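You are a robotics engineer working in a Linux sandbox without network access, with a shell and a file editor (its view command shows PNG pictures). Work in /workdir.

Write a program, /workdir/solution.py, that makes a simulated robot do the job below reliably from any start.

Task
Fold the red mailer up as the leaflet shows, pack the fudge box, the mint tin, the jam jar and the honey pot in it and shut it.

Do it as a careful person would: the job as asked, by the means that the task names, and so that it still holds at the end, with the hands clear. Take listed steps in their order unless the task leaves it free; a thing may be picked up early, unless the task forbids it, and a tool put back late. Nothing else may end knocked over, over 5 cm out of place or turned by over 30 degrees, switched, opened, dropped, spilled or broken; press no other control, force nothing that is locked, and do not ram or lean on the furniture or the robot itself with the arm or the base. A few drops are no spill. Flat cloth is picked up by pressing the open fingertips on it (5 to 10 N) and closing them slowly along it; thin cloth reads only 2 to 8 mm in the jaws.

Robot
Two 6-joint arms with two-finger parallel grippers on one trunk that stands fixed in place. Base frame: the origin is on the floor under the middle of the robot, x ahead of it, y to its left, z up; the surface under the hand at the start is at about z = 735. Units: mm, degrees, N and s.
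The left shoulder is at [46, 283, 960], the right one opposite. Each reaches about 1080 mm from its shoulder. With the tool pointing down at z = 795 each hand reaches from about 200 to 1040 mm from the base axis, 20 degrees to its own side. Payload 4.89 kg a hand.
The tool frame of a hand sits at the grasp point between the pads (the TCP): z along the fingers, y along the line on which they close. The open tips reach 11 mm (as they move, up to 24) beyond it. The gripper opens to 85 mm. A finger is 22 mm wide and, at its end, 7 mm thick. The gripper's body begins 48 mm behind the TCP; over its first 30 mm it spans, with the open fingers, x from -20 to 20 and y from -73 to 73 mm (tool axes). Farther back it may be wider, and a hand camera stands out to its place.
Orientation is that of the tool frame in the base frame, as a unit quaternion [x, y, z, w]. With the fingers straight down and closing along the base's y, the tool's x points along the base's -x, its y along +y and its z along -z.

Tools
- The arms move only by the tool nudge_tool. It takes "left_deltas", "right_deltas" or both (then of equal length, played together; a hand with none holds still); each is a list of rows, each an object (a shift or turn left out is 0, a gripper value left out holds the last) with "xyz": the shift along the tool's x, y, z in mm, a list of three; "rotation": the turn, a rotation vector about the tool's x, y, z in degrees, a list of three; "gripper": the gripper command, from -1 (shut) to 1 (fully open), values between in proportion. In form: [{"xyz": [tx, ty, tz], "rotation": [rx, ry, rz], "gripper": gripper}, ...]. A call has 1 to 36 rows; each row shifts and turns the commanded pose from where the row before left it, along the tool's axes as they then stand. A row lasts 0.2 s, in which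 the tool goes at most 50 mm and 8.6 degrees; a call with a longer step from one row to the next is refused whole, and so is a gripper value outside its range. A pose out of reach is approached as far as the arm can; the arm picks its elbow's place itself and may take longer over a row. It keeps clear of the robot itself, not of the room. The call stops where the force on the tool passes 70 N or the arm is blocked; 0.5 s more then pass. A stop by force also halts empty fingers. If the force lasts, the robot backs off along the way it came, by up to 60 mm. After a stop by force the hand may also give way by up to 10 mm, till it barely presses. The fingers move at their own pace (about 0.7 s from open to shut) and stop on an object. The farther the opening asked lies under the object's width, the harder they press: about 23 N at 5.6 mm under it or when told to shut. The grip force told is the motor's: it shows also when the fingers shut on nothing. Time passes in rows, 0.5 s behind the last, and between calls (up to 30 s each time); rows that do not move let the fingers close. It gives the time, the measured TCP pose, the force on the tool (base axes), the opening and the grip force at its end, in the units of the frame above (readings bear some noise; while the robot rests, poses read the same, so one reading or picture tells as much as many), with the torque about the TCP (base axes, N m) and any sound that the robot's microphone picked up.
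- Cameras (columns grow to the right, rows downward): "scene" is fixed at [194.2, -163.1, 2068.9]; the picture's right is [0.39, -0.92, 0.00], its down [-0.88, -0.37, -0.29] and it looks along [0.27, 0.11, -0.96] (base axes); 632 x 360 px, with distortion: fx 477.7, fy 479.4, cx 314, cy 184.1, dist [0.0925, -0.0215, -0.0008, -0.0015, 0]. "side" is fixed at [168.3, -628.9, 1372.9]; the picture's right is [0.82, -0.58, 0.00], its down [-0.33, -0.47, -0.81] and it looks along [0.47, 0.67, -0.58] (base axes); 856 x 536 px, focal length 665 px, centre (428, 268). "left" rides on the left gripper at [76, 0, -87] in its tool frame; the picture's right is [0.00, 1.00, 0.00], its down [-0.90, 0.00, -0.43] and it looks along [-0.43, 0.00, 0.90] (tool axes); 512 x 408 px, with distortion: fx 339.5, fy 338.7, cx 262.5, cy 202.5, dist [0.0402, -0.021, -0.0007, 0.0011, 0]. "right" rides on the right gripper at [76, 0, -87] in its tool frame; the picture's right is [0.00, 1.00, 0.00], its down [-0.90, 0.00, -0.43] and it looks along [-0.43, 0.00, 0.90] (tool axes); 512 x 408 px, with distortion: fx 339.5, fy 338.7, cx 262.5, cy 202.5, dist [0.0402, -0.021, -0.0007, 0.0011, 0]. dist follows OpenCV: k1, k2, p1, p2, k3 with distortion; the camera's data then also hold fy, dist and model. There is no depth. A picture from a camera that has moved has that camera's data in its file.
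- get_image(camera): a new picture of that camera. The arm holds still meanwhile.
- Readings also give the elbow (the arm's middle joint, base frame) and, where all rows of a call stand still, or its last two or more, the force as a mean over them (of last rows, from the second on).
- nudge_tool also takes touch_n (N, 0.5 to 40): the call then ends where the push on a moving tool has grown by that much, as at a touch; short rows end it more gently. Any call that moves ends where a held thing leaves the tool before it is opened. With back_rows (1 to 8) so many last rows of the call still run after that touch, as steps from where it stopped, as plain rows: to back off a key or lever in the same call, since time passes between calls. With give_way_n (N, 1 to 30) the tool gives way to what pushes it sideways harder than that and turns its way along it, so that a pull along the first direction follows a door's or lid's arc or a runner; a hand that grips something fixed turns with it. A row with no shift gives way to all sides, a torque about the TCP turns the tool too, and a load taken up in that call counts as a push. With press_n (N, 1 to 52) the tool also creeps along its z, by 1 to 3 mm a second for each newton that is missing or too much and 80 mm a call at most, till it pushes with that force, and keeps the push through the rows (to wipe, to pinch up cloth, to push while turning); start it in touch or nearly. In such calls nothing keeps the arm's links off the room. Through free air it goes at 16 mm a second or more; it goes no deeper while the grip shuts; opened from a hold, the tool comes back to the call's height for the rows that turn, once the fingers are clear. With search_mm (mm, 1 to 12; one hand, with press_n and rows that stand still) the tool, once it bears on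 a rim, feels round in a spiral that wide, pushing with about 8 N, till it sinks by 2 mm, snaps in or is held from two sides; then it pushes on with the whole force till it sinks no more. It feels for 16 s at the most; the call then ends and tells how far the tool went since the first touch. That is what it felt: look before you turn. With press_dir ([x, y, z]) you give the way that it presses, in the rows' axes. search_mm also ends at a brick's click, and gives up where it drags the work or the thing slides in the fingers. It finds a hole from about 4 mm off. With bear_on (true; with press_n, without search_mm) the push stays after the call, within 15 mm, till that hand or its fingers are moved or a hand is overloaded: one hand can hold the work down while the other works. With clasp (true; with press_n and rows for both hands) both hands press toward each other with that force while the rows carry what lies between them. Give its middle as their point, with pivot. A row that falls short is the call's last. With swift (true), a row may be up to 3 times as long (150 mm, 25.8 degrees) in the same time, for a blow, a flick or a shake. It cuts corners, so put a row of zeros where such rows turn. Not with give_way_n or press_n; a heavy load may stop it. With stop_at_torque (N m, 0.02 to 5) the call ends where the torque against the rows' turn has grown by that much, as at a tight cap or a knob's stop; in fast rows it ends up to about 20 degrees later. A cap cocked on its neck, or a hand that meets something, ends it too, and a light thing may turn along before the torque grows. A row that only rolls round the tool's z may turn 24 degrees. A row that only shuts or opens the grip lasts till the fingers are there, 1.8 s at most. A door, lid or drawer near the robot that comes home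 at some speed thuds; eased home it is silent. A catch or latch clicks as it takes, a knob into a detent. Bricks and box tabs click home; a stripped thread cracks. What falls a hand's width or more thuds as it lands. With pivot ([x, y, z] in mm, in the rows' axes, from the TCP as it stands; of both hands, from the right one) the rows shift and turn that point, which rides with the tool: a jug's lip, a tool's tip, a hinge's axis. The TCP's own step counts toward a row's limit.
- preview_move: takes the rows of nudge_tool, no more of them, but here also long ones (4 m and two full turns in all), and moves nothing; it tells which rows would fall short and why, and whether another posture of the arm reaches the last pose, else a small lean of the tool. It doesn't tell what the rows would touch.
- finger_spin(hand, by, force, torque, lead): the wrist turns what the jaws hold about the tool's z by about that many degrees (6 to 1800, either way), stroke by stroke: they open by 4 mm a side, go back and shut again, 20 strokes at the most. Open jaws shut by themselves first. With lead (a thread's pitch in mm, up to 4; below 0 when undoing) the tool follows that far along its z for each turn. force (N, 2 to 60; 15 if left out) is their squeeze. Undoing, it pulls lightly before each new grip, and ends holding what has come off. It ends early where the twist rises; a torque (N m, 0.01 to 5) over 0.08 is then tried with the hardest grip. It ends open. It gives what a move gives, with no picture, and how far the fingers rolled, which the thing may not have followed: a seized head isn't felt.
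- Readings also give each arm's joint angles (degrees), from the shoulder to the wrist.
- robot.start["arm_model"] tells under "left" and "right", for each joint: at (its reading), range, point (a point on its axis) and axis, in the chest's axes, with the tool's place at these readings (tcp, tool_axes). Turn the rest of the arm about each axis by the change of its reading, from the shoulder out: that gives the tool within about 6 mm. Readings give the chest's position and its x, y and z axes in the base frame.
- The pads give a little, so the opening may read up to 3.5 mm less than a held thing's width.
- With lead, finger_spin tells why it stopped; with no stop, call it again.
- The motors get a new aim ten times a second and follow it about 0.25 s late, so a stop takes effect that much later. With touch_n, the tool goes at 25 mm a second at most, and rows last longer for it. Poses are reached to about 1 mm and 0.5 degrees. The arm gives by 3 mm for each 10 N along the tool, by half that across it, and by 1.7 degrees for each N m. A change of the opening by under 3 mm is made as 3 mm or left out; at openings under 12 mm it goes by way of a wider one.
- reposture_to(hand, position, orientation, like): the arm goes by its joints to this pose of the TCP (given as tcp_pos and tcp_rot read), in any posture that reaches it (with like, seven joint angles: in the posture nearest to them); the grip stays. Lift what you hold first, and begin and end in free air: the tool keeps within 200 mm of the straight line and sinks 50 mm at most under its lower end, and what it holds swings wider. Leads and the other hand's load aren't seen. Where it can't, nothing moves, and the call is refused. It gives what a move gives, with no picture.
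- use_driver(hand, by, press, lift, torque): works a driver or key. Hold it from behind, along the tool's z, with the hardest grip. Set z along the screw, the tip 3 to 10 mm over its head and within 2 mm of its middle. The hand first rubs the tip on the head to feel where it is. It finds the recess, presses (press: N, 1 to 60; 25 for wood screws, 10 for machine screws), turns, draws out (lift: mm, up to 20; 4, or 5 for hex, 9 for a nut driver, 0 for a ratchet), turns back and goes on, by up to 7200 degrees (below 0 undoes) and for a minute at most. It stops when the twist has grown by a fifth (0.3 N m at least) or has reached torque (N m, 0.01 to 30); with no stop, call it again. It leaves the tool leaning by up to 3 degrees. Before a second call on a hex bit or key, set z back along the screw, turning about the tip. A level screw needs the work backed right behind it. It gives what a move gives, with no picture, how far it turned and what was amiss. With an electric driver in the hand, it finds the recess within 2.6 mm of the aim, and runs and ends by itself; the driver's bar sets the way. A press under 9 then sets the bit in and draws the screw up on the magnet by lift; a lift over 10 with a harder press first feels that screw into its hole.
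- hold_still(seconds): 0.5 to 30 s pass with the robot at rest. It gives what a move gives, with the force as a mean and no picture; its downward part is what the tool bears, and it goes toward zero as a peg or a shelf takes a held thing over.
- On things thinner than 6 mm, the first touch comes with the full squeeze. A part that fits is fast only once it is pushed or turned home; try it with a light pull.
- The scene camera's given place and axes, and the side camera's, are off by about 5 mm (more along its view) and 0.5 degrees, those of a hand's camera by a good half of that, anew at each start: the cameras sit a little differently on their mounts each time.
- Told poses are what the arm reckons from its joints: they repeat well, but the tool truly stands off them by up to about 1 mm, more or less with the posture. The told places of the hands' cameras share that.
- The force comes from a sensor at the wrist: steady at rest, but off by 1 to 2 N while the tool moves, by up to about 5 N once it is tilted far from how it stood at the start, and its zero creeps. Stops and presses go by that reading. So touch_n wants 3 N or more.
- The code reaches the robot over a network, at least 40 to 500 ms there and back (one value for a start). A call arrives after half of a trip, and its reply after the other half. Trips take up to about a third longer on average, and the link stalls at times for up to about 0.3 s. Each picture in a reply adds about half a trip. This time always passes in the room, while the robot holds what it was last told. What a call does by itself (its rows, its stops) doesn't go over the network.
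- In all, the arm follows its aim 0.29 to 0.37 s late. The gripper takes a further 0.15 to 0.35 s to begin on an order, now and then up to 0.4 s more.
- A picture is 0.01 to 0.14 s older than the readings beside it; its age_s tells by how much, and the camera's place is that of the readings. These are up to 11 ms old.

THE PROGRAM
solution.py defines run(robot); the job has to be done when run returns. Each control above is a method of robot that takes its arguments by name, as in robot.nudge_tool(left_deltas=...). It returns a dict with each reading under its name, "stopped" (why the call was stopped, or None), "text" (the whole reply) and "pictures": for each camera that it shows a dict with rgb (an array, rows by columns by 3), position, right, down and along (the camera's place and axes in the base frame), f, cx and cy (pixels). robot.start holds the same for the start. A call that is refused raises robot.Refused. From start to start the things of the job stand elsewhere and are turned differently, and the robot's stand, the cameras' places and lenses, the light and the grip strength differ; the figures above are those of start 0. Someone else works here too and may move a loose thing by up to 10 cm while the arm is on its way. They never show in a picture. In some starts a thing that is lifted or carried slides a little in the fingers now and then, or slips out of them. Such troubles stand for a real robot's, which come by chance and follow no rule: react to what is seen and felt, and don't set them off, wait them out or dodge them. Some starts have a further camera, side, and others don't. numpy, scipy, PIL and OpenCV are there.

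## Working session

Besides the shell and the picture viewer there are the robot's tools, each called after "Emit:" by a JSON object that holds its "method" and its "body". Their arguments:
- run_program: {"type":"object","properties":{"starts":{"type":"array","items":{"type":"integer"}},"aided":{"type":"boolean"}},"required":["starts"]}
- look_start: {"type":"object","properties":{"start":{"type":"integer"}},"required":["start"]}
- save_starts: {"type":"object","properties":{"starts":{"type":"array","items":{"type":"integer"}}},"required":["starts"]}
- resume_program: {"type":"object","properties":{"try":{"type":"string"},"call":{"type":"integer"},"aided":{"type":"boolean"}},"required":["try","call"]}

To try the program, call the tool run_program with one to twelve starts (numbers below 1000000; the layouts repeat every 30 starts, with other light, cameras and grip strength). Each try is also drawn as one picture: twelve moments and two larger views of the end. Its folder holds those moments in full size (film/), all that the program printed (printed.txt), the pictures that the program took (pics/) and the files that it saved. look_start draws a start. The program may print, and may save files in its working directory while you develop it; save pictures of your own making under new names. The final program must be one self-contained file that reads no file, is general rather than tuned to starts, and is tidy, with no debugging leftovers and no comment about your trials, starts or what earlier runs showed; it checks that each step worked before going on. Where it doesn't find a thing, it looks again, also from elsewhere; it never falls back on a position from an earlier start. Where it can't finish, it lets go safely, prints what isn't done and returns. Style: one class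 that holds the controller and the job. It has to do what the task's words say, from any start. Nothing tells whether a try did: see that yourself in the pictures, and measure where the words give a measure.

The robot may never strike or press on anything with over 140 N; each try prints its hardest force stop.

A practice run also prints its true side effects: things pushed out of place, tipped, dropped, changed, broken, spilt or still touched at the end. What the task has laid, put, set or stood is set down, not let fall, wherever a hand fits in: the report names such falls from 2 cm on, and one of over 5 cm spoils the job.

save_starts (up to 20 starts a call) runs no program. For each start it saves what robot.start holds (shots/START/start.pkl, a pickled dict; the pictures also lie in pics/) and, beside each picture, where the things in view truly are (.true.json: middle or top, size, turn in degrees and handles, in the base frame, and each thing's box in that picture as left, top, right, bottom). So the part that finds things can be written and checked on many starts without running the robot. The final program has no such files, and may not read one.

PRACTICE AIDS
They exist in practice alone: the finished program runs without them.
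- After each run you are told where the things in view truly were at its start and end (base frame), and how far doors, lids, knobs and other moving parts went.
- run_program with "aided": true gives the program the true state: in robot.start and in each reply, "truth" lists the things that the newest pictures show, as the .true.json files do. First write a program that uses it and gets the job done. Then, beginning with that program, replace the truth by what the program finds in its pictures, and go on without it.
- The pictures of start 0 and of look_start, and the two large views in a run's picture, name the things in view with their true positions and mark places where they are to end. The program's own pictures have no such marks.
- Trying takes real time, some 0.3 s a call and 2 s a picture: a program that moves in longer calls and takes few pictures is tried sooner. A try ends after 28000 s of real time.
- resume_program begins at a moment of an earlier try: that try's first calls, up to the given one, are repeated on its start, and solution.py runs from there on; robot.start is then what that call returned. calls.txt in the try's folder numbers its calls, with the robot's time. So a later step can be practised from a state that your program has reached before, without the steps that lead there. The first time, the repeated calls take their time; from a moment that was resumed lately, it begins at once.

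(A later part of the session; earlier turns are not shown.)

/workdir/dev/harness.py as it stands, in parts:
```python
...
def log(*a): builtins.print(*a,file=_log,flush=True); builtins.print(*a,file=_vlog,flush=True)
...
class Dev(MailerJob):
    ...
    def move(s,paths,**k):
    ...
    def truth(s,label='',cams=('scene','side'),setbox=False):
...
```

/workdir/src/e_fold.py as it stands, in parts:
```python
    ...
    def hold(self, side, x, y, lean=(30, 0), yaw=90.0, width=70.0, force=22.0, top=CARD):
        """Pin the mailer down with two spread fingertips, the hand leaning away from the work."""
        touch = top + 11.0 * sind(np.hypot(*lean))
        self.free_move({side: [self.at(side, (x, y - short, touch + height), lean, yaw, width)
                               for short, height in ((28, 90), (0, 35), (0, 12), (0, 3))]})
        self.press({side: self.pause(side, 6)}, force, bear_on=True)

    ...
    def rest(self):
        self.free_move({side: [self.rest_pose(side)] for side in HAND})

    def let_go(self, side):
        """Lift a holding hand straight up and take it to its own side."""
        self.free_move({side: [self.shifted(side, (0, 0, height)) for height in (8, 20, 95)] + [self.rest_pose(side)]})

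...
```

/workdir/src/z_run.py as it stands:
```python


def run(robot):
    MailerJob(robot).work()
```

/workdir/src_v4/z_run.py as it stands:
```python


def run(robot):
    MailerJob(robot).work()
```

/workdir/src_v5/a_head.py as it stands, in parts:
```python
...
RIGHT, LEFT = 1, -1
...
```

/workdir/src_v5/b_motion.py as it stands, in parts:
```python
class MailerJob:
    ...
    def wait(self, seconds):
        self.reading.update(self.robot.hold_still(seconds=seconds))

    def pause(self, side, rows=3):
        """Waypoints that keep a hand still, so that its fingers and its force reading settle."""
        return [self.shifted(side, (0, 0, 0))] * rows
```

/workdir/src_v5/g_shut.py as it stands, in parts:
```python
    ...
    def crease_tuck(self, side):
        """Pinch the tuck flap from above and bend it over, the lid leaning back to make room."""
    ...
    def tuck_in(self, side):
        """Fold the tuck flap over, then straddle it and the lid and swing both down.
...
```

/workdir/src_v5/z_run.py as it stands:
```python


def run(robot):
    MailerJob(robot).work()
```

```bash
cd /workdir && cut -c1-230 runs/067_start145/moves.txt | grep -v '^t8' | head -80; cat runs/067_start145/mylog.txt | head -40; cat dev/harness.py
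```

```text
----------- 15:14:01
c1 rest t802.8 R tip[209.4 -9.8 149.7] e[-0.4 0.3 -0.3] F[-0.7 -0. -0.6] w40.0 L tip[209.5 -9.6 150.5] e[-0.5 0.4 0.5] F[0.2 0.3 1.1] w40.0 
== before [496.0, -72.0, 736.0] -94.0 tilt 0 lFE=90 lI=95 lW=93 lO=90 lT=84 rFE=90 rI=87 rW=92 rO=90 rT=92
c3 hold t806.2 R tip[102.4 -7.5 67.3] e[-0.6 0.5 -0.2] F[-1.5 0.  0.1] w60.0 L tip[209.7 -9.8 150.5] e[-0.4 0.2 0.5] F[-0.4 -0.7 0.8] w40.0 
c4 hold t808.8 R tip[103.  -6.4 60.7] e[0. 0. 0.] F[0.5 -1.8 27.9] w64.3 L tip[209.8 -10.3 150.6] e[-0.2 -0.3 0.6] F[-0.1 0.  0.3] w40.0 
== held [496.0, -72.0, 736.0] -94.0 tilt 0 BW=90 FW=90 lW=93 rBE=90 rFE=90 rI=87 rW=92 rO=90 rT=92
c7 experiment t813.5 R tip[103.9 -6.4 59.7] e[0.7 -0.1 -1.4] F[1.2 -1.9 31.4] w66.0 L tip[209.8 -10.4 150.7] e[-0.2 -0.4 0.7] F[-0.4 -0.2 0.4] w40.0 
c9 experiment t818.0 R tip[103.9 -6.3 59.6] e[0.7 0. -1.5] F[1.2 -1.7 31.2] w66.0 L tip[209.8 -10.3 150.7] e[-0.2 -0.3 0.7] F[-0.6 0.1 0.5] w40.0 
c10 chunks t822.1 R tip[104.2 -6.2 59.1] e[0.8 0.1 -2.3] F[2. -3. 30.1] w67.2 L tip[34.1 59.1 218. ] e[-0.8 -0.7 0.8] F[0.1 -0.6 0.2] w80.0 
c11 chunks t824.3 R tip[104.2 -6.1 59.1] e[0.8 0.2 -2.3] F[1.8 -3.1 30.5] w67.2 L tip[34.4 59.7 206.7] e[-0.7 -0.8 0.8] F[1. -0.2 0. ] w2.8 
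c12 chunks t826.8 R tip[104.9 -6.5 57.9] e[1.3 -0.2 -3.8] F[5.5 -3. 30.1] w68.4 L tip[34.6 71.1 203.4] e[-0.3 -1.8 1.6] F[2.1 -1.9 2.8] w2.8 
c13 chunks t829.3 R tip[103.3 -7.5 35.5] e[0.5 -1.2 -24.2] F[1.5 -0.2 2.2] w60.4 L tip[34.5 81.9 196. ] e[-0. 0. 0.] F[1.2 -2.3 0.3] w3.2 stopped in row 4 (right hand): the held thing left the tool; the commanded pose is now the m
c14 chunks t830.9 R tip[103.5 -7.6 35.3] e[0.8 -1.4 -24.3] F[1.8 -0.3 2.2] w60.0 L tip[34.2 98.1 182. ] e[-0.8 1.1 4.8] F[-3.4 -0.5 10.7] w3.2 
c16 chunks t836.0 R tip[103.3 -8.2 33.8] e[0.5 -1.9 -25.7] F[2.4 -1.6 -0.6] w59.6 L tip[36.1 62.6 190.9] e[0.9 0.8 0.9] F[4.4 -0.7 4.1] w3.2 
c17 chunks t837.6 R tip[103.7 -8.1 33.6] e[0.9 -1.7 -25.9] F[4.2 -1.3 -1.2] w59.6 L tip[37.  26. 191.1] e[1.6 1.4 -0.1] F[4. 0.1 1.4] w3.2 
c18 chunks t840.4 R tip[102.1 -7.3 34.2] e[-0.5 -0.9 -25.2] F[-0.6 -0.5 -0.5] w58.9 L tip[35.3 24.8 276. ] e[0.2 0.3 -0.9] F[-0.5 -0.5 -0.9] w40.0 
== creased [502.0, -66.0, 736.0] -94.0 tilt 0 BW=91 FW=90 rBE=90 rFE=90 rI=88 rW=92 rO=90 rT=92 TUCK=53
c20 chunks t842.3 R tip[102.2 -7.1 34.2] e[-0.4 -0.8 -25.2] F[-0.8 -0.2 -0.2] w58.9 L tip[14.9 59.3 226.2] e[0.1 0.9 -0.8] F[-0.3 0.5 1. ] w42.8 
c21 chunks t843.8 R tip[102.1 -7.3 34.2] e[-0.5 -0.9 -25.2] F[-0.4 -0.1 -0.2] w58.9 L tip[14.3 47.4 189.4] e[-0.5 0.6 0.8] F[-0.5 0.1 3.5] w43.2 
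c22 chunks t845.4 R tip[102.1 -7.3 34.2] e[-0.5 -1. -25.2] F[-0.5 -0.2 -0.3] w58.9 L tip[14.4 42.7 168.5] e[-0.5 1.1 0.7] F[-0.5 -0.9 5.2] w43.6 
c23 chunks t846.9 R tip[102.1 -7.3 34.2] e[-0.5 -0.9 -25.2] F[-0.6 -0.1 -0.4] w58.9 L tip[14.4 21.5 157.4] e[-0.5 1.2 0.1] F[0.4 1. 3. ] w44.0 
c24 chunks t848.5 R tip[102.1 -7.4 34.2] e[-0.5 -1. -25.2] F[-0.7 -0.2 0. ] w58.9 L tip[14.6  4.6 146.4] e[-0.6 1.  1. ] F[0.3 0.8 4.9] w44.8 
c25 chunks t850.1 R tip[102.1 -7.4 34.2] e[-0.5 -1. -25.2] F[-0.6 -0.1 -0.2] w58.9 L tip[14.6 -10.6 131.6] e[-0.9 0.4 0.5] F[-0.3 -0.7 3.5] w44.4 
c26 chunks t851.6 R tip[102.1 -7.4 34.2] e[-0.5 -1. -25.2] F[-0.9 -0.3 -0.5] w58.9 L tip[15.1 -22.2 115. ] e[-0.8 0.2 0.4] F[-1.4 -1.7 3.6] w44.8 
c27 chunks t853.2 R tip[102.1 -7.4 34.2] e[-0.5 -1. -25.2] F[-0.6 -0.1 -0.2] w58.9 L tip[15.2 -30.  96.7] e[-0.9 0.  0.2] F[0.4 -0.  2.6] w44.8 
c28 chunks t855.5 R tip[102.1 -7.4 34.3] e[-0.5 -1.1 -25.1] F[-0.9 -0.4 -0.4] w58.9 L tip[14.9 -34.3 92.4] e[-1.7 4.6 13.4] F[-1.5 9.4 30.1] w52.0 
c30 chunks t859.2 R tip[102.1 -7.2 34.3] e[-0.5 -0.9 -25.1] F[-0.6 -0.4 -0.2] w58.9 L tip[15.3 -44.3 70.9] e[0.3 1.8 4.7] F[0.8 1.8 11.5] w44.8 
c32 chunks t865.1 R tip[102.1 -7.3 34.2] e[-0.5 -0.9 -25.2] F[-0.3 -0. -0.4] w58.9 L tip[15.7 -44.4 136. ] e[0.7 1.9 -0. ] F[-0.5 0.4 0. ] w43.6 
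== tucked [502.0, -66.0, 736.0] -94.0 tilt 0 FW=91 lW=93 LID=53 rBE=90 rFE=90 rI=89 rW=92 rO=90 rT=91 TUCK=49
real 96 robot 865
----------- 15:14:01
t802.8 R tip[209.4 -9.8 149.7] e[-0.4 0.3 -0.3] F[-0.7 -0. -0.6] w40.0 L tip[209.5 -9.6 150.5] e[-0.5 0.4 0.5] F[0.2 0.3 1.1] w40.0 
== before [496.0, -72.0, 736.0] -94.0 tilt 0 lFE=90 lI=95 lW=93 lO=90 lT=84 rFE=90 rI=87 rW=92 rO=90 rT=92
t806.2 R tip[102.4 -7.5 67.3] e[-0.6 0.5 -0.2] F[-1.5 0.  0.1] w60.0 L tip[209.7 -9.8 150.5] e[-0.4 0.2 0.5] F[-0.4 -0.7 0.8] w40.0 
t808.8 R tip[103.  -6.4 60.7] e[0. 0. 0.] F[0.5 -1.8 27.9] w64.3 L tip[209.8 -10.3 150.6] e[-0.2 -0.3 0.6] F[-0.1 0.  0.3] w40.0 
== held [496.0, -72.0, 736.0] -94.0 tilt 0 BW=90 FW=90 lW=93 rBE=90 rFE=90 rI=87 rW=92 rO=90 rT=92
t813.5 R tip[103.9 -6.4 59.7] e[0.7 -0.1 -1.4] F[1.2 -1.9 31.4] w66.0 L tip[209.8 -10.4 150.7] e[-0.2 -0.4 0.7] F[-0.4 -0.2 0.4] w40.0 
t818.0 R tip[103.9 -6.3 59.6] e[0.7 0. -1.5] F[1.2 -1.7 31.2] w66.0 L tip[209.8 -10.3 150.7] e[-0.2 -0.3 0.7] F[-0.6 0.1 0.5] w40.0 
t822.1 R tip[104.2 -6.2 59.1] e[0.8 0.1 -2.3] F[2. -3. 30.1] w67.2 L tip[34.1 59.1 218. ] e[-0.8 -0.7 0.8] F[0.1 -0.6 0.2] w80.0 
t824.3 R tip[104.2 -6.1 59.1] e[0.8 0.2 -2.3] F[1.8 -3.1 30.5] w67.2 L tip[34.4 59.7 206.7] e[-0.7 -0.8 0.8] F[1. -0.2 0. ] w2.8 
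t826.8 R tip[104.9 -6.5 57.9] e[1.3 -0.2 -3.8] F[5.5 -3. 30.1] w68.4 L tip[34.6 71.1 203.4] e[-0.3 -1.8 1.6] F[2.1 -1.9 2.8] w2.8 
t829.3 R tip[103.3 -7.5 35.5] e[0.5 -1.2 -24.2] F[1.5 -0.2 2.2] w60.4 L tip[34.5 81.9 196. ] e[-0. 0. 0.] F[1.2 -2.3 0.3] w3.2 stopped in row 4 (right hand): the held thing left the tool; the commanded pose is now the measured one
t830.9 R tip[103.5 -7.6 35.3] e[0.8 -1.4 -24.3] F[1.8 -0.3 2.2] w60.0 L tip[34.2 98.1 182. ] e[-0.8 1.1 4.8] F[-3.4 -0.5 10.7] w3.2 
t836.0 R tip[103.3 -8.2 33.8] e[0.5 -1.9 -25.7] F[2.4 -1.6 -0.6] w59.6 L tip[36.1 62.6 190.9] e[0.9 0.8 0.9] F[4.4 -0.7 4.1] w3.2 
t837.6 R tip[103.7 -8.1 33.6] e[0.9 -1.7 -25.9] F[4.2 -1.3 -1.2] w59.6 L tip[37.  26. 191.1] e[1.6 1.4 -0.1] F[4. 0.1 1.4] w3.2 
t840.4 R tip[102.1 -7.3 34.2] e[-0.5 -0.9 -25.2] F[-0.6 -0.5 -0.5] w58.9 L tip[35.3 24.8 276. ] e[0.2 0.3 -0.9] F[-0.5 -0.5 -0.9] w40.0 
== creased [502.0, -66.0, 736.0] -94.0 tilt 0 BW=91 FW=90 rBE=90 rFE=90 rI=88 rW=92 rO=90 rT=92 TUCK=53
t842.3 R tip[102.2 -7.1 34.2] e[-0.4 -0.8 -25.2] F[-0.8 -0.2 -0.2] w58.9 L tip[14.9 59.3 226.2] e[0.1 0.9 -0.8] F[-0.3 0.5 1. ] w42.8 
t843.8 R tip[102.1 -7.3 34.2] e[-0.5 -0.9 -25.2] F[-0.4 -0.1 -0.2] w58.9 L tip[14.3 47.4 189.4] e[-0.5 0.6 0.8] F[-0.5 0.1 3.5] w43.2 
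t845.4 R tip[102.1 -7.3 34.2] e[-0.5 -1. -25.2] F[-0.5 -0.2 -0.3] w58.9 L tip[14.4 42.7 168.5] e[-0.5 1.1 0.7] F[-0.5 -0.9 5.2] w43.6 
t846.9 R tip[102.1 -7.3 34.2] e[-0.5 -0.9 -25.2] F[-0.6 -0.1 -0.4] w58.9 L tip[14.4 21.5 157.4] e[-0.5 1.2 0.1] F[0.4 1. 3. ] w44.0 
t848.5 R tip[102.1 -7.4 34.2] e[-0.5 -1. -25.2] F[-0.7 -0.2 0. ] w58.9 L tip[14.6  4.6 146.4] e[-0.6 1.  1. ] F[0.3 0.8 4.9] w44.8 
t850.1 R tip[102.1 -7.4 34.2] e[-0.5 -1. -25.2] F[-0.6 -0.1 -0.2] w58.9 L tip[14.6 -10.6 131.6] e[-0.9 0.4 0.5] F[-0.3 -0.7 3.5] w44.4 
t851.6 R tip[102.1 -7.4 34.2] e[-0.5 -1. -25.2] F[-0.9 -0.3 -0.5] w58.9 L tip[15.1 -22.2 115. ] e[-0.8 0.2 0.4] F[-1.4 -1.7 3.6] w44.8 
t853.2 R tip[102.1 -7.4 34.2] e[-0.5 -1. -25.2] F[-0.6 -0.1 -0.2] w58.9 L tip[15.2 -30.  96.7] e[-0.9 0.  0.2] F[0.4 -0.  2.6] w44.8 
t855.5 R tip[102.1 -7.4 34.3] e[-0.5 -1.1 -25.1] F[-0.9 -0.4 -0.4] w58.9 L tip[14.9 -34.3 92.4] e[-1.7 4.6 13.4] F[-1.5 9.4 30.1] w52.0 
t859.2 R tip[102.1 -7.2 34.3] e[-0.5 -0.9 -25.1] F[-0.6 -0.4 -0.2] w58.9 L tip[15.3 -44.3 70.9] e[0.3 1.8 4.7] F[0.8 1.8 11.5] w44.8 
t865.1 R tip[102.1 -7.3 34.2] e[-0.5 -0.9 -25.2] F[-0.3 -0. -0.4] w58.9 L tip[15.7 -44.4 136. ] e[0.7 1.9 -0. ] F[-0.5 0.4 0. ] w43.6 
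== tucked [502.0, -66.0, 736.0] -94.0 tilt 0 FW=91 lW=93 LID=53 rBE=90 rFE=90 rI=89 rW=92 rO=90 rT=91 TUCK=49
real 96 robot 865

# ======================= dev harness =======================
import sys, inspect, builtins, time, pickle, traceback, os
np.set_printoptions(suppress=True,precision=1,linewidth=220)
_log=open('mylog.txt','w')
_vlog=open('moves.txt','w')
def log(*a): builtins.print(*a,file=_log,flush=True); builtins.print(*a,file=_vlog,flush=True)
def print(*a): log('>>',*a)
RANGE=[[-170.0,170.0],[-95.0,112.0],[0,0],[2.0,164.0],[-66.0,273.0],[-170.0,170.0],[-175.0,175.0]]
SHORT={'front wall':'FW','back wall':'BW','lid':'LID','tuck flap':'TUCK','left lid wing':'lW','right lid wing':'rW','left front ear':'lFE','right front ear':'rFE','left back ear':'lBE','right back ear':'rBE','left outer wall':'lO','right outer wall':'rO','left wall top':'lT','right wall top':'rT','left inner wall':'lI','right inner wall':'rI'}
def balls(pose,w):
    R=attitude(pose[3:5],pose[5]); k=w/2
    B=[(0,0,z,45) for z in (-90,-115,-140,-165,-190,-215)]+[(0,0,-242,50),(0,0,-265,45),(76,0,-87,28),(50,0,-110,22),(-48,0,-110,20)]
    B+=[(0,sg*y,z,r) for sg in (1,-1) for y,z,r in ((k+4,tip_reach(w)-10,11),(k+4,-10,11),(k+18,-30,16),(k*.25+44,-62,18),(25,-55,22))]
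    B=np.array(B,float); return B[:,:3]@R.T+pose[:3],B[:,3]
def clearance(a,wa,b,wb):
    (p,r),(q,s)=balls(a,wa),balls(b,wb)
    return (np.linalg.norm(p[:,None]-q[None],axis=2)-r[:,None]-s[None]).min()
FITS=[]; _fit=fit_mailer
def fit_mailer(*a,**k):
    FITS.append(_fit(*a,**k)); return FITS[-1]
class Counting:
    def __init__(s,r,j): s._r,s._j=r,j
    def __getattr__(s,n):
        v=getattr(s._r,n)
        if n in('nudge_tool','get_image','hold_still'): s._j.calls+=1
        return v
class Dev(MailerJob):
    verbose=True; both=False
    def __init__(s,robot):
        s.calls=0; super().__init__(Counting(robot,s)); s.things={}; s.n=0; s.shots=[]; s.seen={}; s.quiet=False
        for t in robot.start.get('truth',[]): s.things[t['name']]=t
    def move(s,paths,**k):
        ps={d:(s.interpolate(d,paths[d],k.get('step',45),k.get('turn',8.5)) if d in paths else [np.r_[s.aim[d],s.width[d]]]) for d in HAND}
        n=max(map(len,ps.values())); cl=[clearance(*(v for d in HAND for v in (ps[d][min(i,len(ps[d])-1)],ps[d][min(i,len(ps[d])-1)][6]))) for i in range(n)]
        if min(cl)<35: log(f'!! hand clearance {min(cl):.0f} at row {int(np.argmin(cl))}/{n}')
        r=super().move(paths,**k)
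        for d in paths:
            q=s.read(d,'joint angles'); rg=np.array(s.robot.start['arm_model'][HAND[d]]['range'] if 'arm_model' in s.robot.start else RANGE)
            m=np.minimum(q-rg[:,0],rg[:,1]-q); m[2]=99
            if m.min()<12 or abs(sind(q[5]))<0.3: log('!! joints',HAND[d],q)
        if r and not s.verbose: log('   stop:',inspect.stack()[1].function,inspect.stack()[2].function,r[:110]) if 'touch' not in r and 'set_down' not in inspect.stack()[1].function else 0
        if True:
            extra=' | '.join(l for l in s.reading['text'].split('\n') if l and not l.startswith(('left_','right_','t:','chest','left joints','right joints')))
            out=f"t{s.reading['t']:.1f}"
            for side in (HAND if s.both else paths):
                ax=Rotation.from_quat(s.read(side,'tcp_rot')).as_matrix(); w=float(s.read(side,'grip_width')); p=s.read(side,'tcp_pos')
                tip=s.to_mailer(p+ax@[0,0,tip_reach(max(w,0))])*[side,1,1]
                err=turn_z(-s.box[2])@(p-s.aim[side][:3])*[side,1,1]
                out+=f" {HAND[side][0].upper()} tip{tip} e{err} F{s.force(side)} w{w:.1f}".replace('  ',' ').replace('[ ','[')
            builtins.print(f'c{s.calls}',[f.function for f in inspect.stack()[1:4] if f.function not in('free_move','press')][0],out,extra[:200],file=_vlog,flush=True)
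            if s.verbose: log(out,extra[:200])
        return r
    def truth(s,label='',cams=('scene','side'),setbox=False):
        seen={}
        for c in cams:
            try: r=s.robot.get_image(camera=c)
            except s.robot.Refused: continue
            for t in r.get('truth',[]): s.things[t['name']]=t; seen[t['name']]=t
        m=seen.get('red mailer',{})
        log('==',label,m.get('centre'),m.get('yaw'),'tilt',m.get('tilt'),' '.join(f"{SHORT[n[11:]]}={t['now']:.0f}" for n,t in sorted(seen.items()) if 'now' in t and abs(t['now'])>1.5))
        if setbox: s.setbox(seen)
        return seen
    def setbox(s,seen):
        ang={KEY[n[11:]]:t['now'] for n,t in seen.items() if 'now' in t}; fr=panel_frames(ang); A=[];B=[]
        for n,t in seen.items():
            if n=='red mailer': A.append((0,0)); B.append(t['centre'][:2])
            if 'now' not in t: continue
            k=KEY[n[11:]]; par=PANELS[k][0]; ok=True; q=par
            while q!='base': ok&=q in ang and abs(ang[q])<1; q=PANELS[q][0]
            if not ok or (isinstance(k,tuple) and k[0] not in('outer','top','inner')): continue
            A.append(PANELS[k][1]); B.append(t['pivot'][:2])
            if abs(ang[k])<1: A.append(np.add(PANELS[k][1],np.multiply(PANELS[k][2],MID[k if isinstance(k,str) else k[0]]))); B.append(t['centre'][:2])
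        if len(A)<3: return
        A=np.array(A,float);B=np.array(B,float); a=A-A.mean(0); b=B-B.mean(0)
        h=np.degrees(np.arctan2((a[:,0]*b[:,1]-a[:,1]*b[:,0]).sum(),(a*b).sum()))
        s.box=np.r_[B.mean(0)-turn_z(h)[:2,:2]@A.mean(0),h]
        if not s.quiet: log('   box',s.box,len(A))
    def look(s,paths):
        try: s.free_move({side: path + path[-1:] for side, path in paths.items()})
        except OutOfReach: log('!! look fell short',[f.function for f in inspect.stack()[1:3]])
        out=[]; s.seen={}
        for side in paths:
            r=s.robot.get_image(camera=HAND[side]); p=r['pictures'][HAND[side]]
            for t in r.get('truth',[]): s.things[t['name']]=t; s.seen[t['name']]=t
            out.append(remounted(make_view(p,HAND[side]),s.mounts)); s.n+=1
            s.shots.append(dict(n=s.n,t=s.reading['t'],who=[f.function for f in inspect.stack()[1:5]],camera=HAND[side],pic=p,box=s.box.copy(),angles=dict(s.angles),mounts=s.mounts,truth=r.get('truth',[])))
        return out
    def truebox(s):
        keep=s.box; q=s.quiet; s.quiet=True; s.setbox(s.seen); s.quiet=q; b=s.box; s.box=keep; return b
    def inspect(s,changed,*a,**k):
        t0=time.time(); r=super().inspect(changed,*a,**k); s.report('inspect:'+getattr(inspect.stack()[1].frame.f_locals.get('action'),'__name__',inspect.stack()[1].function),getattr(s,'lastfit',None)); return r
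    def report(s,label,fit=None):
        tr={KEY[n[11:]]:t['now'] for n,t in s.seen.items() if 'now' in t}; inv={v:SHORT[k] for k,v in KEY.items()}
        m=s.seen.get('red mailer'); e=''
        if m: e=f"err{s.box-np.r_[m['centre'][:2],m['yaw']]} tilt{m['tilt']}"
        log(f"== t{s.reading['t']:.0f} c{s.calls} {label} box{s.box} {e}",f'{FITS[-1].confirmed}/{FITS[-1].expected}',' '.join(f"{inv[k]}={s.angles[k]:.0f}"+(f"/{tr[k]:.0f}" if k in tr else '') for k in inv if abs(s.angles[k])>2 or abs(tr.get(k,0))>2))
    def find_blank(s):
        r=super().find_blank(); s.report('blank'); return r
    def find_things(s):
        super().find_things(); log('   table',s.edge,s.end,s.leaflet-s.edge,{n[:4]:p[:2].round().tolist() for n,p in s.spots.items()})
    def pick(s,name,*a):
        r=super().pick(name,*a); t=s.things.get(name,{}); log(f"   t{s.reading['t']:.0f} c{s.calls} picked",name,s.spots[name],'true',t.get('centre'),'yaw',round(r[1]),'w',round(float(s.read(r[0],'grip_width')),1)); return r
    def look_inside(s,side):
        r=super().look_inside(side); log(f"   t{s.reading['t']:.0f} c{s.calls} inside",len(r),s.box,[(n[:4],s.to_mailer(np.array(t['centre'])).round().tolist(),t.get('tilt')) for n,t in s.seen.items() if n in TREATS]); return r
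    def free_place(s,name,c):
        r=super().free_place(name,c)
        if r!=TREATS[name]: log('   free_place',name,r.place)
        return r
    def attempt(s,action,*a):
        def act(*a):
            try: action(*a)
            except Trouble:
                log(f'!! c{s.calls}',' > '.join(f.name for f in traceback.extract_tb(sys.exc_info()[2])[1:] if f.name not in('move','free_move'))); raise
        return super().attempt(act,*a)
    def relocate(s): s.truth('locate',setbox=True)
MID={'front':31.3,'back':31.5,'lid':60,'tuck':28,'outer':31.8,'top':3.6,'inner':31.1}
KEY={'front wall':'front','back wall':'back','lid':'lid','tuck flap':'tuck'}
for _d,_n in HAND.items(): KEY.update({f'{_n} {a}':(b,_d) for a,b in(('lid wing','wing'),('front ear',)*2,('back ear',)*2,('outer wall','outer'),('wall top','top'),('inner wall','inner'))})
def run(robot):
    t0=time.time(); j=Dev(robot); log('-----------',time.strftime('%H:%M:%S'))
    try: experiment(j)
    except Exception:
        log(''.join(l for l in traceback.format_exc().splitlines(True) if not l.startswith('    ')).replace('File "solution.py", ',''))
        try: j.truth('failed')
        except Exception: pass
    log('real',round(time.time()-t0),'robot',round(j.reading['t'])); pickle.dump(j.shots,open('shots.pkl','wb'))
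```

```bash
cd /workdir && cat src/a_vision.py; cat dev/f2.py | head -80; cat build.py
```

```text
def make_view(picture, camera):
    """A picture with its camera's axes, its redness, and the pixels that the open fingers leave free."""
    view = dict(picture, camera=camera, axes=np.array([picture["right"], picture["down"], picture["along"]], float))
    view["rgb"] = picture["rgb"].astype(np.float32)
    view["redness"] = view["rgb"] @ np.float32([1.0, -2.1, 1.0])
    rows, columns = np.indices(view["redness"].shape)
    across, down = np.abs(columns - picture["cx"]) / picture["f"], (rows - picture["cy"]) / picture["f"]
    fingers = (down > 0.11) & (across > 0.32 + 0.5 * np.maximum(down - 0.3, 0.0)) & (camera in HAND.values())
    view["free"] = np.float32(~fingers)
    view["red"] = np.where(view["redness"] > 15.0, 1, -1).astype(np.float32) * view["free"]
    return view


def remounted(view, mounts):
    """The view with its camera's offset from the told place (a shift and a turn in its own axes) put right."""
    offset = mounts.get(view["camera"], np.zeros(6))
    return dict(view, position=view["position"] + offset[:3] @ view["axes"],
                axes=Rotation.from_rotvec(offset[3:], degrees=True).as_matrix() @ view["axes"])


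def project(view, points):
    local = (points - view["position"]) @ view["axes"].T
    x, y = np.moveaxis(local[..., :2] / np.maximum(local[..., 2:], 1.0), -1, 0)
    k1, k2, p1, p2, k3 = view.get("dist", np.zeros(5))
    square = np.minimum(x * x + y * y, 1.5)
    radial = 1.0 + square * (k1 + square * (k2 + square * k3)) + 2.0 * (p1 * y + p2 * x)
    return np.stack([view["f"] * (x * radial + p2 * square) + view["cx"],
                     view.get("fy", view["f"]) * (y * radial + p1 * square) + view["cy"]], -1).clip(-5000, 5000)


def sample(image, pixels):
    return cv2.remap(image, np.float32(pixels), None, cv2.INTER_LINEAR)


def grid(xs, ys, height):
    return np.stack(np.broadcast_arrays(xs[None, :], ys[:, None], TABLE + height), -1)


def place_points(points, panels, box, angles):
    """Base-frame places of points on the flat blank; `panels` numbers the panel of each."""
    turns, shifts = (np.array(part)[panels] for part in zip(*panel_frames(angles).values()))
    return (np.einsum("nij,nj->ni", turns, points) + shifts) @ turn_z(box[2]).T + [box[0], box[1], TABLE]


def faces(view, box, angles):
    """The outline points of all panels on the face that each turns to the camera: on the blank, and as pixels."""
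    low, high = (place_points(OUTLINE[:, :3] + [0, 0, z], OUTLINE_PANEL, box, angles) for z in (0.0, CARD))
    upper = np.sum((view["position"] - low) * (high - low), axis=1) > CARD ** 2 / 2
    return OUTLINE[:, :3] + np.outer(upper, [0, 0, CARD]), project(view, np.where(upper[:, None], high, low))


def silhouette(view, pixels):
    mask = np.zeros(view["red"].shape, np.float32)
    for outline in np.split(np.int32(16 * pixels), np.flatnonzero(np.diff(OUTLINE_PANEL)) + 1):
        cv2.fillPoly(mask, [outline], 1.0, shift=4)
    return mask


def find_edges(view, box, angles, reach):
    """Where the red ends near the model's silhouette: the model's points, their panels, pixels and normals."""
    flat, pixels = faces(view, box, angles)
    along, outward = (project(view, place_points(flat + OUTLINE[:, part], OUTLINE_PANEL, box, angles)) - pixels
                      for part in (slice(3, 6), slice(6, 9)))
    normals = along[:, ::-1] * [1, -1] / np.maximum(np.linalg.norm(along, axis=1, keepdims=True), 1e-9)
    normals *= np.sign(np.sum(normals * outward, axis=1, keepdims=True))
    steps = np.arange(-reach - 3.0, reach + 3.1, 0.5)
    lines = pixels[:, None] + steps[:, None] * normals[:, None]
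    model = sample(silhouette(view, pixels), lines)
    usable = ((model[:, (steps >= 2.0) & (steps <= 5.0)].max(axis=1) < 0.5)
              & (model[:, (steps <= -2.0) & (steps >= -4.0)].min(axis=1) > 0.5)
              & (sample(view["free"], lines).min(axis=1) > 0.99))
    profile = sample(view["redness"], lines)
    inside, middle, outside = profile[:, :-12], profile[:, 6:-6], profile[:, 12:]
    level = middle - (inside + outside) / 2
    crossing = (level[:, :-1] >= 0) & (level[:, 1:] < 0) & (inside[:, 1:] > 22.0) & (outside[:, 1:] < 12.0)
    offsets = steps[6:-7] + 0.5 * level[:, :-1] / np.maximum(level[:, :-1] - level[:, 1:], 1e-6)
    offsets = np.take_along_axis(offsets, np.where(crossing, np.abs(offsets), 99.0).argmin(axis=1)[:, None], 1)
    found = usable & crossing.any(axis=1)
    return (flat[found], OUTLINE_PANEL[found], (pixels + offsets * normals)[found], normals[found]), usable.sum()


def fit_mailer(views, box, angles, loose=(), cameras=()):
    """Fit the mailer's pose, its `loose` folds and the mounts of `cameras` to the edges of the red."""
    values = prior = np.r_[box, [angles.get(name, 0.0) for name in loose], np.zeros(6 * len(cameras))]
    spread = np.r_[20.0, 20.0, 5.0, [6.0] * len(loose), [2.0, 2.0, 4.0, 0.25, 0.25, 0.25] * len(cameras)]

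    def unpack(values):
        return (values[:3], {**angles, **dict(zip(loose, values[3:]))},
                dict(zip(cameras, values[3 + len(loose):].reshape(-1, 6))))

    def misses(values):
        pose, folds, mounts = unpack(values)
        return [np.sum((project(remounted(view, mounts), place_points(flat, panels, pose, folds)) - seen) * normals, 1)
                for view, (flat, panels, seen, normals) in zip(views, edges)]

    for reach in (14, 8, 4, 3):
        pose, folds, mounts = unpack(values)
        edges, expected = zip(*(find_edges(remounted(view, mounts), pose, folds, reach) for view in views))
        for _ in range(3):
            miss = np.concatenate(misses(values))
            slopes = np.array([(np.concatenate(misses(values + change)) - miss) / 0.02
                               for change in 0.02 * np.eye(len(values))])
            weighted = slopes / (1.0 + (miss / (0.2 * reach)) ** 2)
            values = values - np.linalg.solve(weighted @ slopes.T + np.diag(spread ** -2),
                                              weighted @ miss + (values - prior) / spread ** 2)
    return Fit(*unpack(values), np.array([np.sum(np.abs(miss) < 1.5) for miss in misses(values)]), np.array(expected))


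def scan_mailer(views, box, angles, wanted, roam):
    """A rough pose and rough folds: each value in turn is set to where the model covers the red best.

    A fold in `wanted` is tried from its last angle to its wanted range, the pose up to `roam` mm away.
    """
    def cover(state):
        pose = np.array([state[axis] for axis in range(3)])
        return sum(np.sum(silhouette(view, faces(view, pose, state)[1]) * view["red"]) for view in views)

    spans = {axis: box[axis] + np.array([-part, part]) * roam for axis, part in enumerate((1.0, 1.0, 0.3))}
    for name, (low, high) in wanted.items():
        spans[name] = (min(angles[name] - 10.0, low), max(angles[name] + 10.0, high))
    state = likely = {**angles, **dict(enumerate(box)), **{name: np.mean(limits) for name, limits in wanted.items()}}
    for _ in range(3):
        for key, span in spans.items():
            state = {**state, key: max(np.linspace(*span, 35),
                                       key=lambda value: cover({**state, key: value}) - 2.0 * abs(value - likely[key]))}
    return np.array([state[axis] for axis in range(3)]), {name: state[name] for name in PANELS}


def search_blank(views):
    """The rough pose of the flat blank: its shape is tried at all places and turns on a map of the red."""
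    xs, ys = np.arange(150.0, 1100.0, 5.0), np.arange(-600.0, 600.0, 5.0)
    red = np.sign(sum(sample(view["red"], project(view, grid(xs, ys, CARD))) for view in views))
    trials = []
    for heading in range(0, 360, 3):
        shape = np.zeros((113, 113), np.float32)
        for *_, outline in PANELS.values():
            corners = (np.array(outline) - BLANK_MIDDLE[:2]) @ turn_z(heading)[:2, :2].T / 5.0 + 56
            cv2.fillPoly(shape, [np.int32(16 * corners)], 1.0, shift=4)
        score = cv2.filter2D(red, -1, 2.0 * shape - cv2.dilate(shape, np.ones((7, 7))), borderType=cv2.BORDER_CONSTANT)
        row, column = np.unravel_index(score.argmax(), score.shape)
        trials.append((score.max(), *([xs[column], ys[row]] - (turn_z(heading) @ BLANK_MIDDLE)[:2]), wrap(heading)))
    return np.array(max(trials)[1:])


def colour_jumps(views, points):
    """How much the colour changes, all along it, across each column of a grid of points on the table."""
    jumps, counts = 0.0, 10.0
    for view in views:
        pixels = project(view, points)
        colour = np.log(cv2.blur(sample(view["rgb"], pixels), (3, 1)) + 10.0)
        free = sample(view["free"], pixels) > 0.99
        seen = free[:, 10:] & free[:, :-10]
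        jump = np.minimum(np.linalg.norm(colour[:, 8:-2] - colour[:, 2:-8], axis=2), 0.25)
        jumps, counts = jumps + np.sum(seen * jump, axis=0), counts + seen.sum(axis=0)
    return np.pad(jumps / counts, 5)


def find_table_edge(views):
    """The base x of the table's front edge."""
    xs = np.arange(235.0, 560.0)
    return float(xs[colour_jumps(views, grid(xs, np.arange(-480.0, 481.0, 8.0), 0.0)).argmax()])


def find_table_end(views, edge):
    """The base y of the table's left end, where a wall stands, or of the farthest table that matters."""
    ys = np.arange(480.0, 720.0)
    jumps = colour_jumps(views, grid(np.arange(edge + 20.0, edge + 450.0, 8.0), ys, 0.0).swapaxes(0, 1).copy())
    return float(ys[np.argmax(np.r_[jumps[:-1] > 0.14, True])])


def relative_colour(view):
    """The logarithm of each pixel's colour, taken against that of the table."""
    rgb = view["rgb"] + 5.0
    tan = (view["red"] < 0) & (rgb[..., 2] < 0.82 * rgb[..., 0]) & (rgb[..., 0] > 70.0)
    return np.log(rgb / np.median(rgb[tan] if tan.any() else rgb.reshape(-1, 3), axis=0))


def find_leaflet(views, edge):
    """The base x at which the free table ends: where the white of the leaflet begins behind the work."""
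    xs, ys = np.arange(edge + 460.0, edge + 540.0, 2.0), np.arange(-400.0, 401.0, 5.0)
    white = np.zeros((len(ys), len(xs)), bool)
    for view in views:
        pixels = project(view, grid(xs, ys, 0.0))
        red, _, blue = np.moveaxis(sample(relative_colour(view), pixels), -1, 0)
        white |= (blue - red > 0.17) & (blue > -0.1) & (sample(view["free"], pixels) > 0.99)
    return float(xs[np.argmax(np.r_[white.sum(axis=0)[:-1] > 8, True])])


def find_treat(view, name):
    """Every place (x, y, yaw) at which a view shows this treat: a white top of the right size in the right surround."""
    treat, colour = TREATS[name], relative_colour(view)
    xs, ys = (np.arange(-450.0, 450.0) + middle for middle in view["position"][:2] + 250.0 * view["axes"][2, :2])
    pixels = project(view, grid(xs, ys, treat.height))
    red, green, blue = np.moveaxis(sample(colour, pixels), -1, 0)
    if name == "fudge box":
        # Its sides are white too: the footprint is what looks white both at its top and near its foot.
        foot = sample(colour, project(view, grid(xs, ys, 9.0)))
        white = (blue - red > 0.17) & (blue > -0.5) & (foot[..., 2] - foot[..., 0] > 0.17)
    else:
        white = (blue - red > 0.25) & (blue > np.maximum(cv2.dilate(blue, np.ones((21, 21))) - 0.3, -0.3))
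    free = sample(view["free"], pixels)
    places = []
    for contour in cv2.findContours(cv2.morphologyEx(np.uint8(white), cv2.MORPH_CLOSE, np.ones((3, 3))),
                                    cv2.RETR_EXTERNAL, cv2.CHAIN_APPROX_SIMPLE)[0]:
        _, size, yaw = cv2.minAreaRect(contour)
        hull = cv2.convexHull(contour)
        if np.abs(np.sort(size)[::-1] + 1.0 - treat.label).max() > 7.0 or cv2.contourArea(hull) < 0.72 * np.prod(size):
            continue
        blob = cv2.fillPoly(np.zeros(white.shape, np.uint8), [hull], 1)
        distance = cv2.distanceTransform(1 - blob, cv2.DIST_L2, 3)
        ring, surround = (distance > 2.0) & (distance < 5.0), (distance > 16.0) & (distance < 20.0)
        rows, columns = np.nonzero(blob)
        spot = np.array([xs[0] + columns.mean(), ys[0] + rows.mean()])
        if free[ring].min() < 0.5 or np.mean(blue[surround] - red[surround] > 0.2) > 0.5:
            continue
        if (np.median(green[ring] - red[ring]) > 0.22) != (name == "mint tin"):
            continue
        if name in ("fudge box", "mint tin") or shows_jam(view, colour, spot) == (name == "jam jar"):
            places.append(np.r_[spot, yaw + 90.0 * (size[0] < size[1])])
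    return places


def shows_jam(view, colour, spot):
    """Whether the side of a jar is dark red rather than amber."""
    towards = np.degrees(np.arctan2(*(view["position"][:2] - spot)[::-1])) + np.arange(-60.0, 61.0, 6.0)
    side = np.stack(np.broadcast_arrays(spot[0] + 20.0 * cosd(towards), spot[1] + 20.0 * sind(towards),
                                        TABLE + np.arange(17.0, 27.0)[:, None]), -1)
    return bool(np.mean(sample(colour, project(view, side)) @ [1.0, -2.0, 1.0]) > -0.03)
"""Kinematic run of the whole job on the saved layouts: python3 dev/f2.py starts..."""
import sys,json,glob; sys.path.insert(0,'dev')
from fake import *
import os,hashlib
H=hashlib.md5(); _n=Fake.nudge_tool
def _nn(s,**k):
    H.update(repr([(a,[(np.round(r['xyz'],2)+0.).tolist()+(np.round(r['rotation'],2)+0.).tolist() for r in v] if a.endswith('deltas') else 0) for a,v in k.items()]).encode()); return _n(s,**k)
Fake.nudge_tool=_nn
g={}; exec(compile(open(os.environ.get('SOL','/workdir/solution.py')).read(),'solution.py','exec'),g)
EDGE={0:383,1:334,2:436,3:433,4:333,5:482,6:384,7:287,8:383,9:435,10:436,11:335,12:382,13:384,14:334,15:283,16:384,17:283,18:334,19:435,20:434,21:334,22:483,23:478,24:434,25:282,26:483,27:434,28:334,29:483}
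END={0:582,1:585,3:635,4:585,5:533,6:687,7:719,8:579,9:680,10:630,11:579,13:719,14:585,17:636,18:635,21:531,25:534,26:683,28:533,29:528}
EDGE.update({17:336,21:385,15:335,24:482}); END.update({2:685,12:585,15:635,16:680,19:685,20:585,22:585,23:582,24:585,27:585})
class J(g['MailerJob']):
    def look(s,paths):
        try: s.free_move({d:p+p[-1:] for d,p in paths.items()})
        except g['OutOfReach']: pass
        return [None]*len(paths)
    def find_blank(s): s.strokes+=1; return s.side_views(g['BLANK_MIDDLE'])
    def follow_treats(s,*a): pass
    def inspect(s,w,tilt=25):
        s.side_views([0,-15.,0],tilt); s.angles.update({k:np.mean(v) for k,v in w.items()})
    def holds(s,*a): return True
    def touch_down(s,*a): pass
    def seat_tabs(s,side):
        try: super().seat_tabs(side)
        except g['Trouble']: s.move({side:[s.at(side,(94.3,14,10),(0,-38),0,14)]})
    def force(s,side): return np.array([19,-19 if s.angles['back']>45 else 19,40.])
    def read(s,side,n): return np.array(3.) if n=='grip_width' and s.reading[g['HAND'][side]+'_'+n]<3 else super().read(side,n)
    def shift_treat(s,n,goal): print('   shift',n,s.spots[n][:2].round(),goal.round()); super().shift_treat(n,goal)
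    def look_inside(s,side):
        side_=side; s.look({side: [s.rest_pose(side)] * bool(abs(s.tip(side)[0]) > 70.0)+ [s.at(side, (30, -30, 170), (0, -10), 0, 85), s.looking(s.box[:2], 0, 12, 380)]})
        s.free_move({side: [s.at(side, (210, -20, 280), (0, 0), 0, 85), s.rest_pose(side)]}); s.cov+=500; return np.full((s.cov,2),999.)
g['fit_mailer']=lambda v,b,a,*r,**k:g['Fit'](b,a,{},np.ones(1),np.ones(1))
full='full' in sys.argv; rng=np.random.default_rng(int(sys.argv[sys.argv.index('jig')-1]) if 'jig' in sys.argv else 0)
for st in (map(int,sys.argv[1].split(',')) if sys.argv[1]!='all' else range(30)):
    T={}
    for f in glob.glob(f'shots/{st}/**/*.true.json',recursive=True):
        d=json.load(open(f))
        for t in (d if isinstance(d,list) else d.get('things',d.get('truth',[]))): T[t['name']]=t
    j=J(Fake()); j.strokes=j.cov=0; j.edge=EDGE[st]; j.leaflet=j.edge+(460 if "tight" in sys.argv else 490); j.end=Fake.END=END.get(st,535); j.box=np.r_[T['red mailer']['centre'][:2],T['red mailer']['yaw']].astype(float)
    j.spots={n:np.r_[T[n]['centre'][:2],T[n].get('yaw',0)].astype(float) for n in g['TREATS']}
    g['find_treat']=lambda v,n,*a:[j.spots[n]]
    print('start',st,'edge',j.edge,j.box)
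    try:
        j.move({d:[j.overview(d)] for d in(1,-1)}); j.line_up_blank(); print('   strokes',j.strokes-1)
        if full: j.fold_long_walls(); j.fold_all_ears(); j.fold_side_walls()
        else:
            j.box[0]=j.box_distance(); j.angles.update({k:90. for k in j.angles if k not in('base','lid','tuck') and k[0]!='wing'}); j.inspect({})
        if 'jig' in sys.argv:
            for n in j.spots:
                a=rng.uniform(0,6.28); p=j.spots[n]+[100*np.cos(a),100*np.sin(a),0]
                if p[0]>j.edge+40 and abs(p[1]-j.box[1])>140: j.spots[n]=p
        j.pack()
        if full: j.shut()
    except g['Trouble'] as e: print('   TROUBLE',e)
print('hash',H.hexdigest())
import sys,glob,re
parts=sorted(glob.glob('/workdir/src/*.py'))
txt=''.join(open(p).read() for p in parts if not(p.endswith('z_run.py') and len(sys.argv)>1))
if len(sys.argv)>1: txt+=open('/workdir/dev/harness.py').read()+open(sys.argv[1]).read()
open('/workdir/solution.py','w').write(txt); compile(txt,'solution.py','exec'); open('/workdir/log.txt','w').close()
```

```bash
cd /workdir && for r in 066_start145 066_start133 066_start122 066_start124; do echo "== $r"; grep -n "hold t" runs/$r/moves.txt | tail -12 | cut -c1-140; done
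```

```text
== 066_start145
187:c227 hold t514.5 L tip[102.7 -8.1 67.9] e[-0.3 -0.1 0.4] F[-0.4 1.  0.1] w60.0 
188:c228 hold t516.4 L tip[103.2 -7.3 62.6] e[-0. 0. 0.] F[1.2 -2.9 29.8] w64.8 
292:c341 hold t743.2 L tip[103.4 -8.1 67.9] e[0.3 -0.1 0.3] F[0.4 0.8 0.5] w60.4 
293:c342 hold t745.9 L tip[104.  -7.  61.2] e[-0. 0. 0.] F[0.3 -2.5 29.9] w64.8 
301:c352 hold t775.3 R tip[102.2 -8.5 67.5] e[-0.7 -0.4 0. ] F[-1.5 0.1 -0.6] w60.0 
302:c353 hold t778.0 R tip[103.  -7.4 61. ] e[0. 0. 0.] F[0.4 -2.4 28.2] w64.8 
310:c364 hold t808.2 R tip[103.3 -8.  68.4] e[0.3 -0.  0.9] F[-0.8 -0.4 0.1] w60.0 
311:c365 hold t810.8 R tip[103.9 -7.4 60.4] e[0. 0. 0.] F[0.2 -2.3 29.2] w64.8 
330:c388 hold t879.7 R tip[103.6 -8.5 67.7] e[0.6 -0.5 0. ] F[-1.1 0.  0.9] w60.8 
331:c389 hold t882.3 R tip[105.  -6.7 59.8] e[0. 0. 0.] F[0.5 -2. 27.1] w65.2 
347:c411 hold t948.3 R tip[103.9 -7.1 67.3] e[0.7 1. -0.4] F[-1.4 0. -0.4] w60.8 
348:c412 hold t950.3 R tip[104.6 -6.2 60. ] e[0. 0. 0.] F[1. -1.9 28.3] w64.8 
== 066_start133
126:c156 hold t361.2 R tip[27.8 -3.5 10.4] e[-0.3 1.4 -0.7] F[0. 0. 0.7] w23.6 
127:c157 hold t363.2 R tip[27.7 -2.7 7.2] e[0. 0. 0.] F[-0.8 -4.3 33.1] w24.8 
138:c170 hold t402.5 R tip[28.1 -4.8 11.1] e[0.1 0.1 -0.1] F[0.4 0.6 0.2] w23.9 
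139:c171 hold t404.5 R tip[28.3 -4.1 7. ] e[0. 0. 0.] F[0.8 -6.1 32.6] w25.2 
176:c212 hold t501.8 L tip[103.2 -7.  67.6] e[0.3 1.1 0.1] F[0.9 -0.2 1.6] w59.9 
177:c213 hold t503.8 L tip[103.6 -6.  62.1] e[-0. 0. 0.] F[1.1 -3.7 29.3] w62.5 
278:c322 hold t723.6 L tip[103.2 -8.8 67.5] e[0.2 -0.7 0. ] F[1.2 -0.2 1.4] w59.9 
279:c323 hold t726.2 L tip[103.8 -7.3 61. ] e[-0. 0. 0.] F[1.4 -1.8 29.9] w61.9 
287:c334 hold t756.0 R tip[102.1 -6.9 69.6] e[-0.7 1.  2. ] F[0.3 0.1 0.3] w59.9 
288:c335 hold t758.6 R tip[102.  -6.5 62.6] e[0. 0. 0.] F[0.4 -3.7 30.2] w61.9 
296:c346 hold t789.0 R tip[102.8 -8.1 68.6] e[-0.2 -0.1 1.1] F[-0.4 0.3 0.2] w59.9 
297:c347 hold t791.6 R tip[103.1 -8.  61.6] e[0. 0. 0.] F[0.5 -2.7 31.7] w62.5 
== 066_start122
140:c175 hold t419.0 R tip[28.3 -5.4 11.1] e[0.3 -0.3 -0.1] F[0.9 2.4 -0.4] w24.0 
141:c176 hold t421.1 R tip[28.2 -4.8 6.5] e[0. 0. 0.] F[0.1 -5.3 32.5] w26.0 
159:c194 hold t475.3 R tip[27.2 -4.6 12.4] e[-0.7 0.4 1.2] F[0.3 1.2 -0.2] w23.6 
160:c195 hold t477.4 R tip[27.5 -3.5 6.5] e[0. 0. 0.] F[0.8 -2.8 32.9] w25.2 
187:c224 hold t552.5 L tip[102.9 -9.8 68.2] e[-0.1 -1.8 0.7] F[0. 0.8 0.1] w60.0 
188:c225 hold t555.2 L tip[102.9 -8.6 62.9] e[-0. 0. 0.] F[2. -1.7 31.1] w62.8 
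291:c338 hold t788.4 L tip[103.3 -7.1 67.5] e[0.4 0.8 0.1] F[0.7 1.5 1.1] w59.6 
292:c339 hold t790.5 L tip[103.6 -6.8 61.5] e[-0. 0. 0.] F[0.3 -1.6 29.3] w62.8 
300:c349 hold t823.1 R tip[102.4 -9.1 68.1] e[-0.5 -1.1 0.5] F[-0.1 1.8 -0.1] w60.0 
301:c350 hold t825.8 R tip[102.5 -7.9 61.5] e[0. 0. 0.] F[-1.3 -2.1 31.3] w62.4 
309:c361 hold t857.6 R tip[103.6 -7.8 68.2] e[0.5 0.2 0.6] F[-0.1 1.2 -0.8] w60.4 
310:c362 hold t859.7 R tip[103.2 -6.7 61. ] e[0. 0. 0.] F[-2.6 -2.9 31.9] w62.8 
== 066_start124
141:c177 hold t461.8 R tip[27.7 -5. 10.8] e[-0.3 0. -0.4] F[0.4 -1.1 0.8] w24.0 
142:c178 hold t464.1 R tip[28. -4.  7.4] e[0. 0. 0.] F[0.9 -7.6 31.5] w25.3 
158:c193 hold t510.7 R tip[28.4 -5.9 10.3] e[0.4 -0.9 -0.9] F[0.3 -0.7 0.8] w24.3 
159:c194 hold t512.9 R tip[27.6 -5.4 7.5] e[0. 0. 0.] F[1.2 -8.4 32.3] w24.8 
182:c221 hold t588.3 L tip[102.9 -8.1 67.7] e[-0.1 -0.  0.2] F[0.1 1.8 0.3] w60.0 
183:c222 hold t591.2 L tip[103.4 -6.8 62.2] e[-0. 0. 0.] F[0.9 -1.5 31. ] w61.6 
270:c317 hold t817.1 L tip[103.4 -8.  67.8] e[0.3 -0.  0.2] F[0.1 1.5 0.2] w60.5 
271:c318 hold t820.0 L tip[103.5 -7.  61.4] e[-0. 0. 0.] F[1.2 -1.3 29.9] w61.6 
279:c329 hold t854.1 R tip[102.5 -8.1 67.8] e[-0.6 -0.  0.3] F[0.7 -0.6 0.5] w60.0 
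280:c330 hold t856.5 R tip[103.6 -6.8 61.5] e[0. 0. 0.] F[1.6 -3.9 31.8] w62.1 
288:c341 hold t891.7 R tip[103.3 -7.9 67.4] e[0.2 0. -0.2] F[0.5 -0.9 0.2] w60.5 
289:c342 hold t894.6 R tip[103.9 -6.7 60.9] e[0. 0. 0.] F[2.4 -3.8 26.6] w62.1 
```

```bash
cd /workdir && cat > dev/x12.py <<'EOF'
exec_src=None
def state145(j):
    j.box=np.array([495.06, -72.74, -93.58]); j.angles={'base': 0.0, 'front': 89.8, 'back': 88.3, 'lid': 0.8, 'tuck': 3.1, ('front ear', 1): 85.8, ('front ear', -1): 84.9, ('back ear', 1): 92.8, ('back ear', -1): 93.5, ('wing', 1): 91.8, ('wing', -1): 92.1, ('outer', 1): 89.0, ('outer', -1): 88.5, ('top', 1): 94.4, ('top', -1): 95.7, ('inner', 1): 91.2, ('inner', -1): 90.6}
    j.mounts={k:np.array(v) for k,v in {'right': [-1.137, -0.355, 0.063, 0.149, -0.39, 0.168], 'left': [2.448, -0.161, -3.131, -0.061, -0.491, 0.239]}.items()}
def where(j,label):
    keep=j.box.copy(); j.quiet=True; j.truth(label,cams=('scene',)); j.box=keep
def experiment(j):
    state145(j); j.both=True; j.verbose=True
    j.rest(); where(j,'before')
    for x,lean,w,f in ((102,24,60,32),(102,30,30,32),(102,24,40,32),(102,24,30,32)):
        log('--- variant',x,lean,w,f)
        j.hold(RIGHT,x,-8,(lean,0),90,w,force=f,top=59.0)
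        for _ in range(2): j.wait(4.0); j.move({LEFT:j.pause(LEFT,1)})
        if (lean,w)!=(24,30): j.let_go(RIGHT)
    m=j.move
    def chunks(paths,**k):
        (d,p),=paths.items()
        if len(p)<8: return m(paths,**k)
        for i in range(0,len(p),4): r=m({d:p[i:i+4]},**k)
        return r
    j.move=chunks
    j.crease_tuck(LEFT); where(j,'creased')
    j.tuck_in(LEFT); where(j,'tucked')
EOF
python3 build.py dev/x12.py
```

```text
(no output)
```

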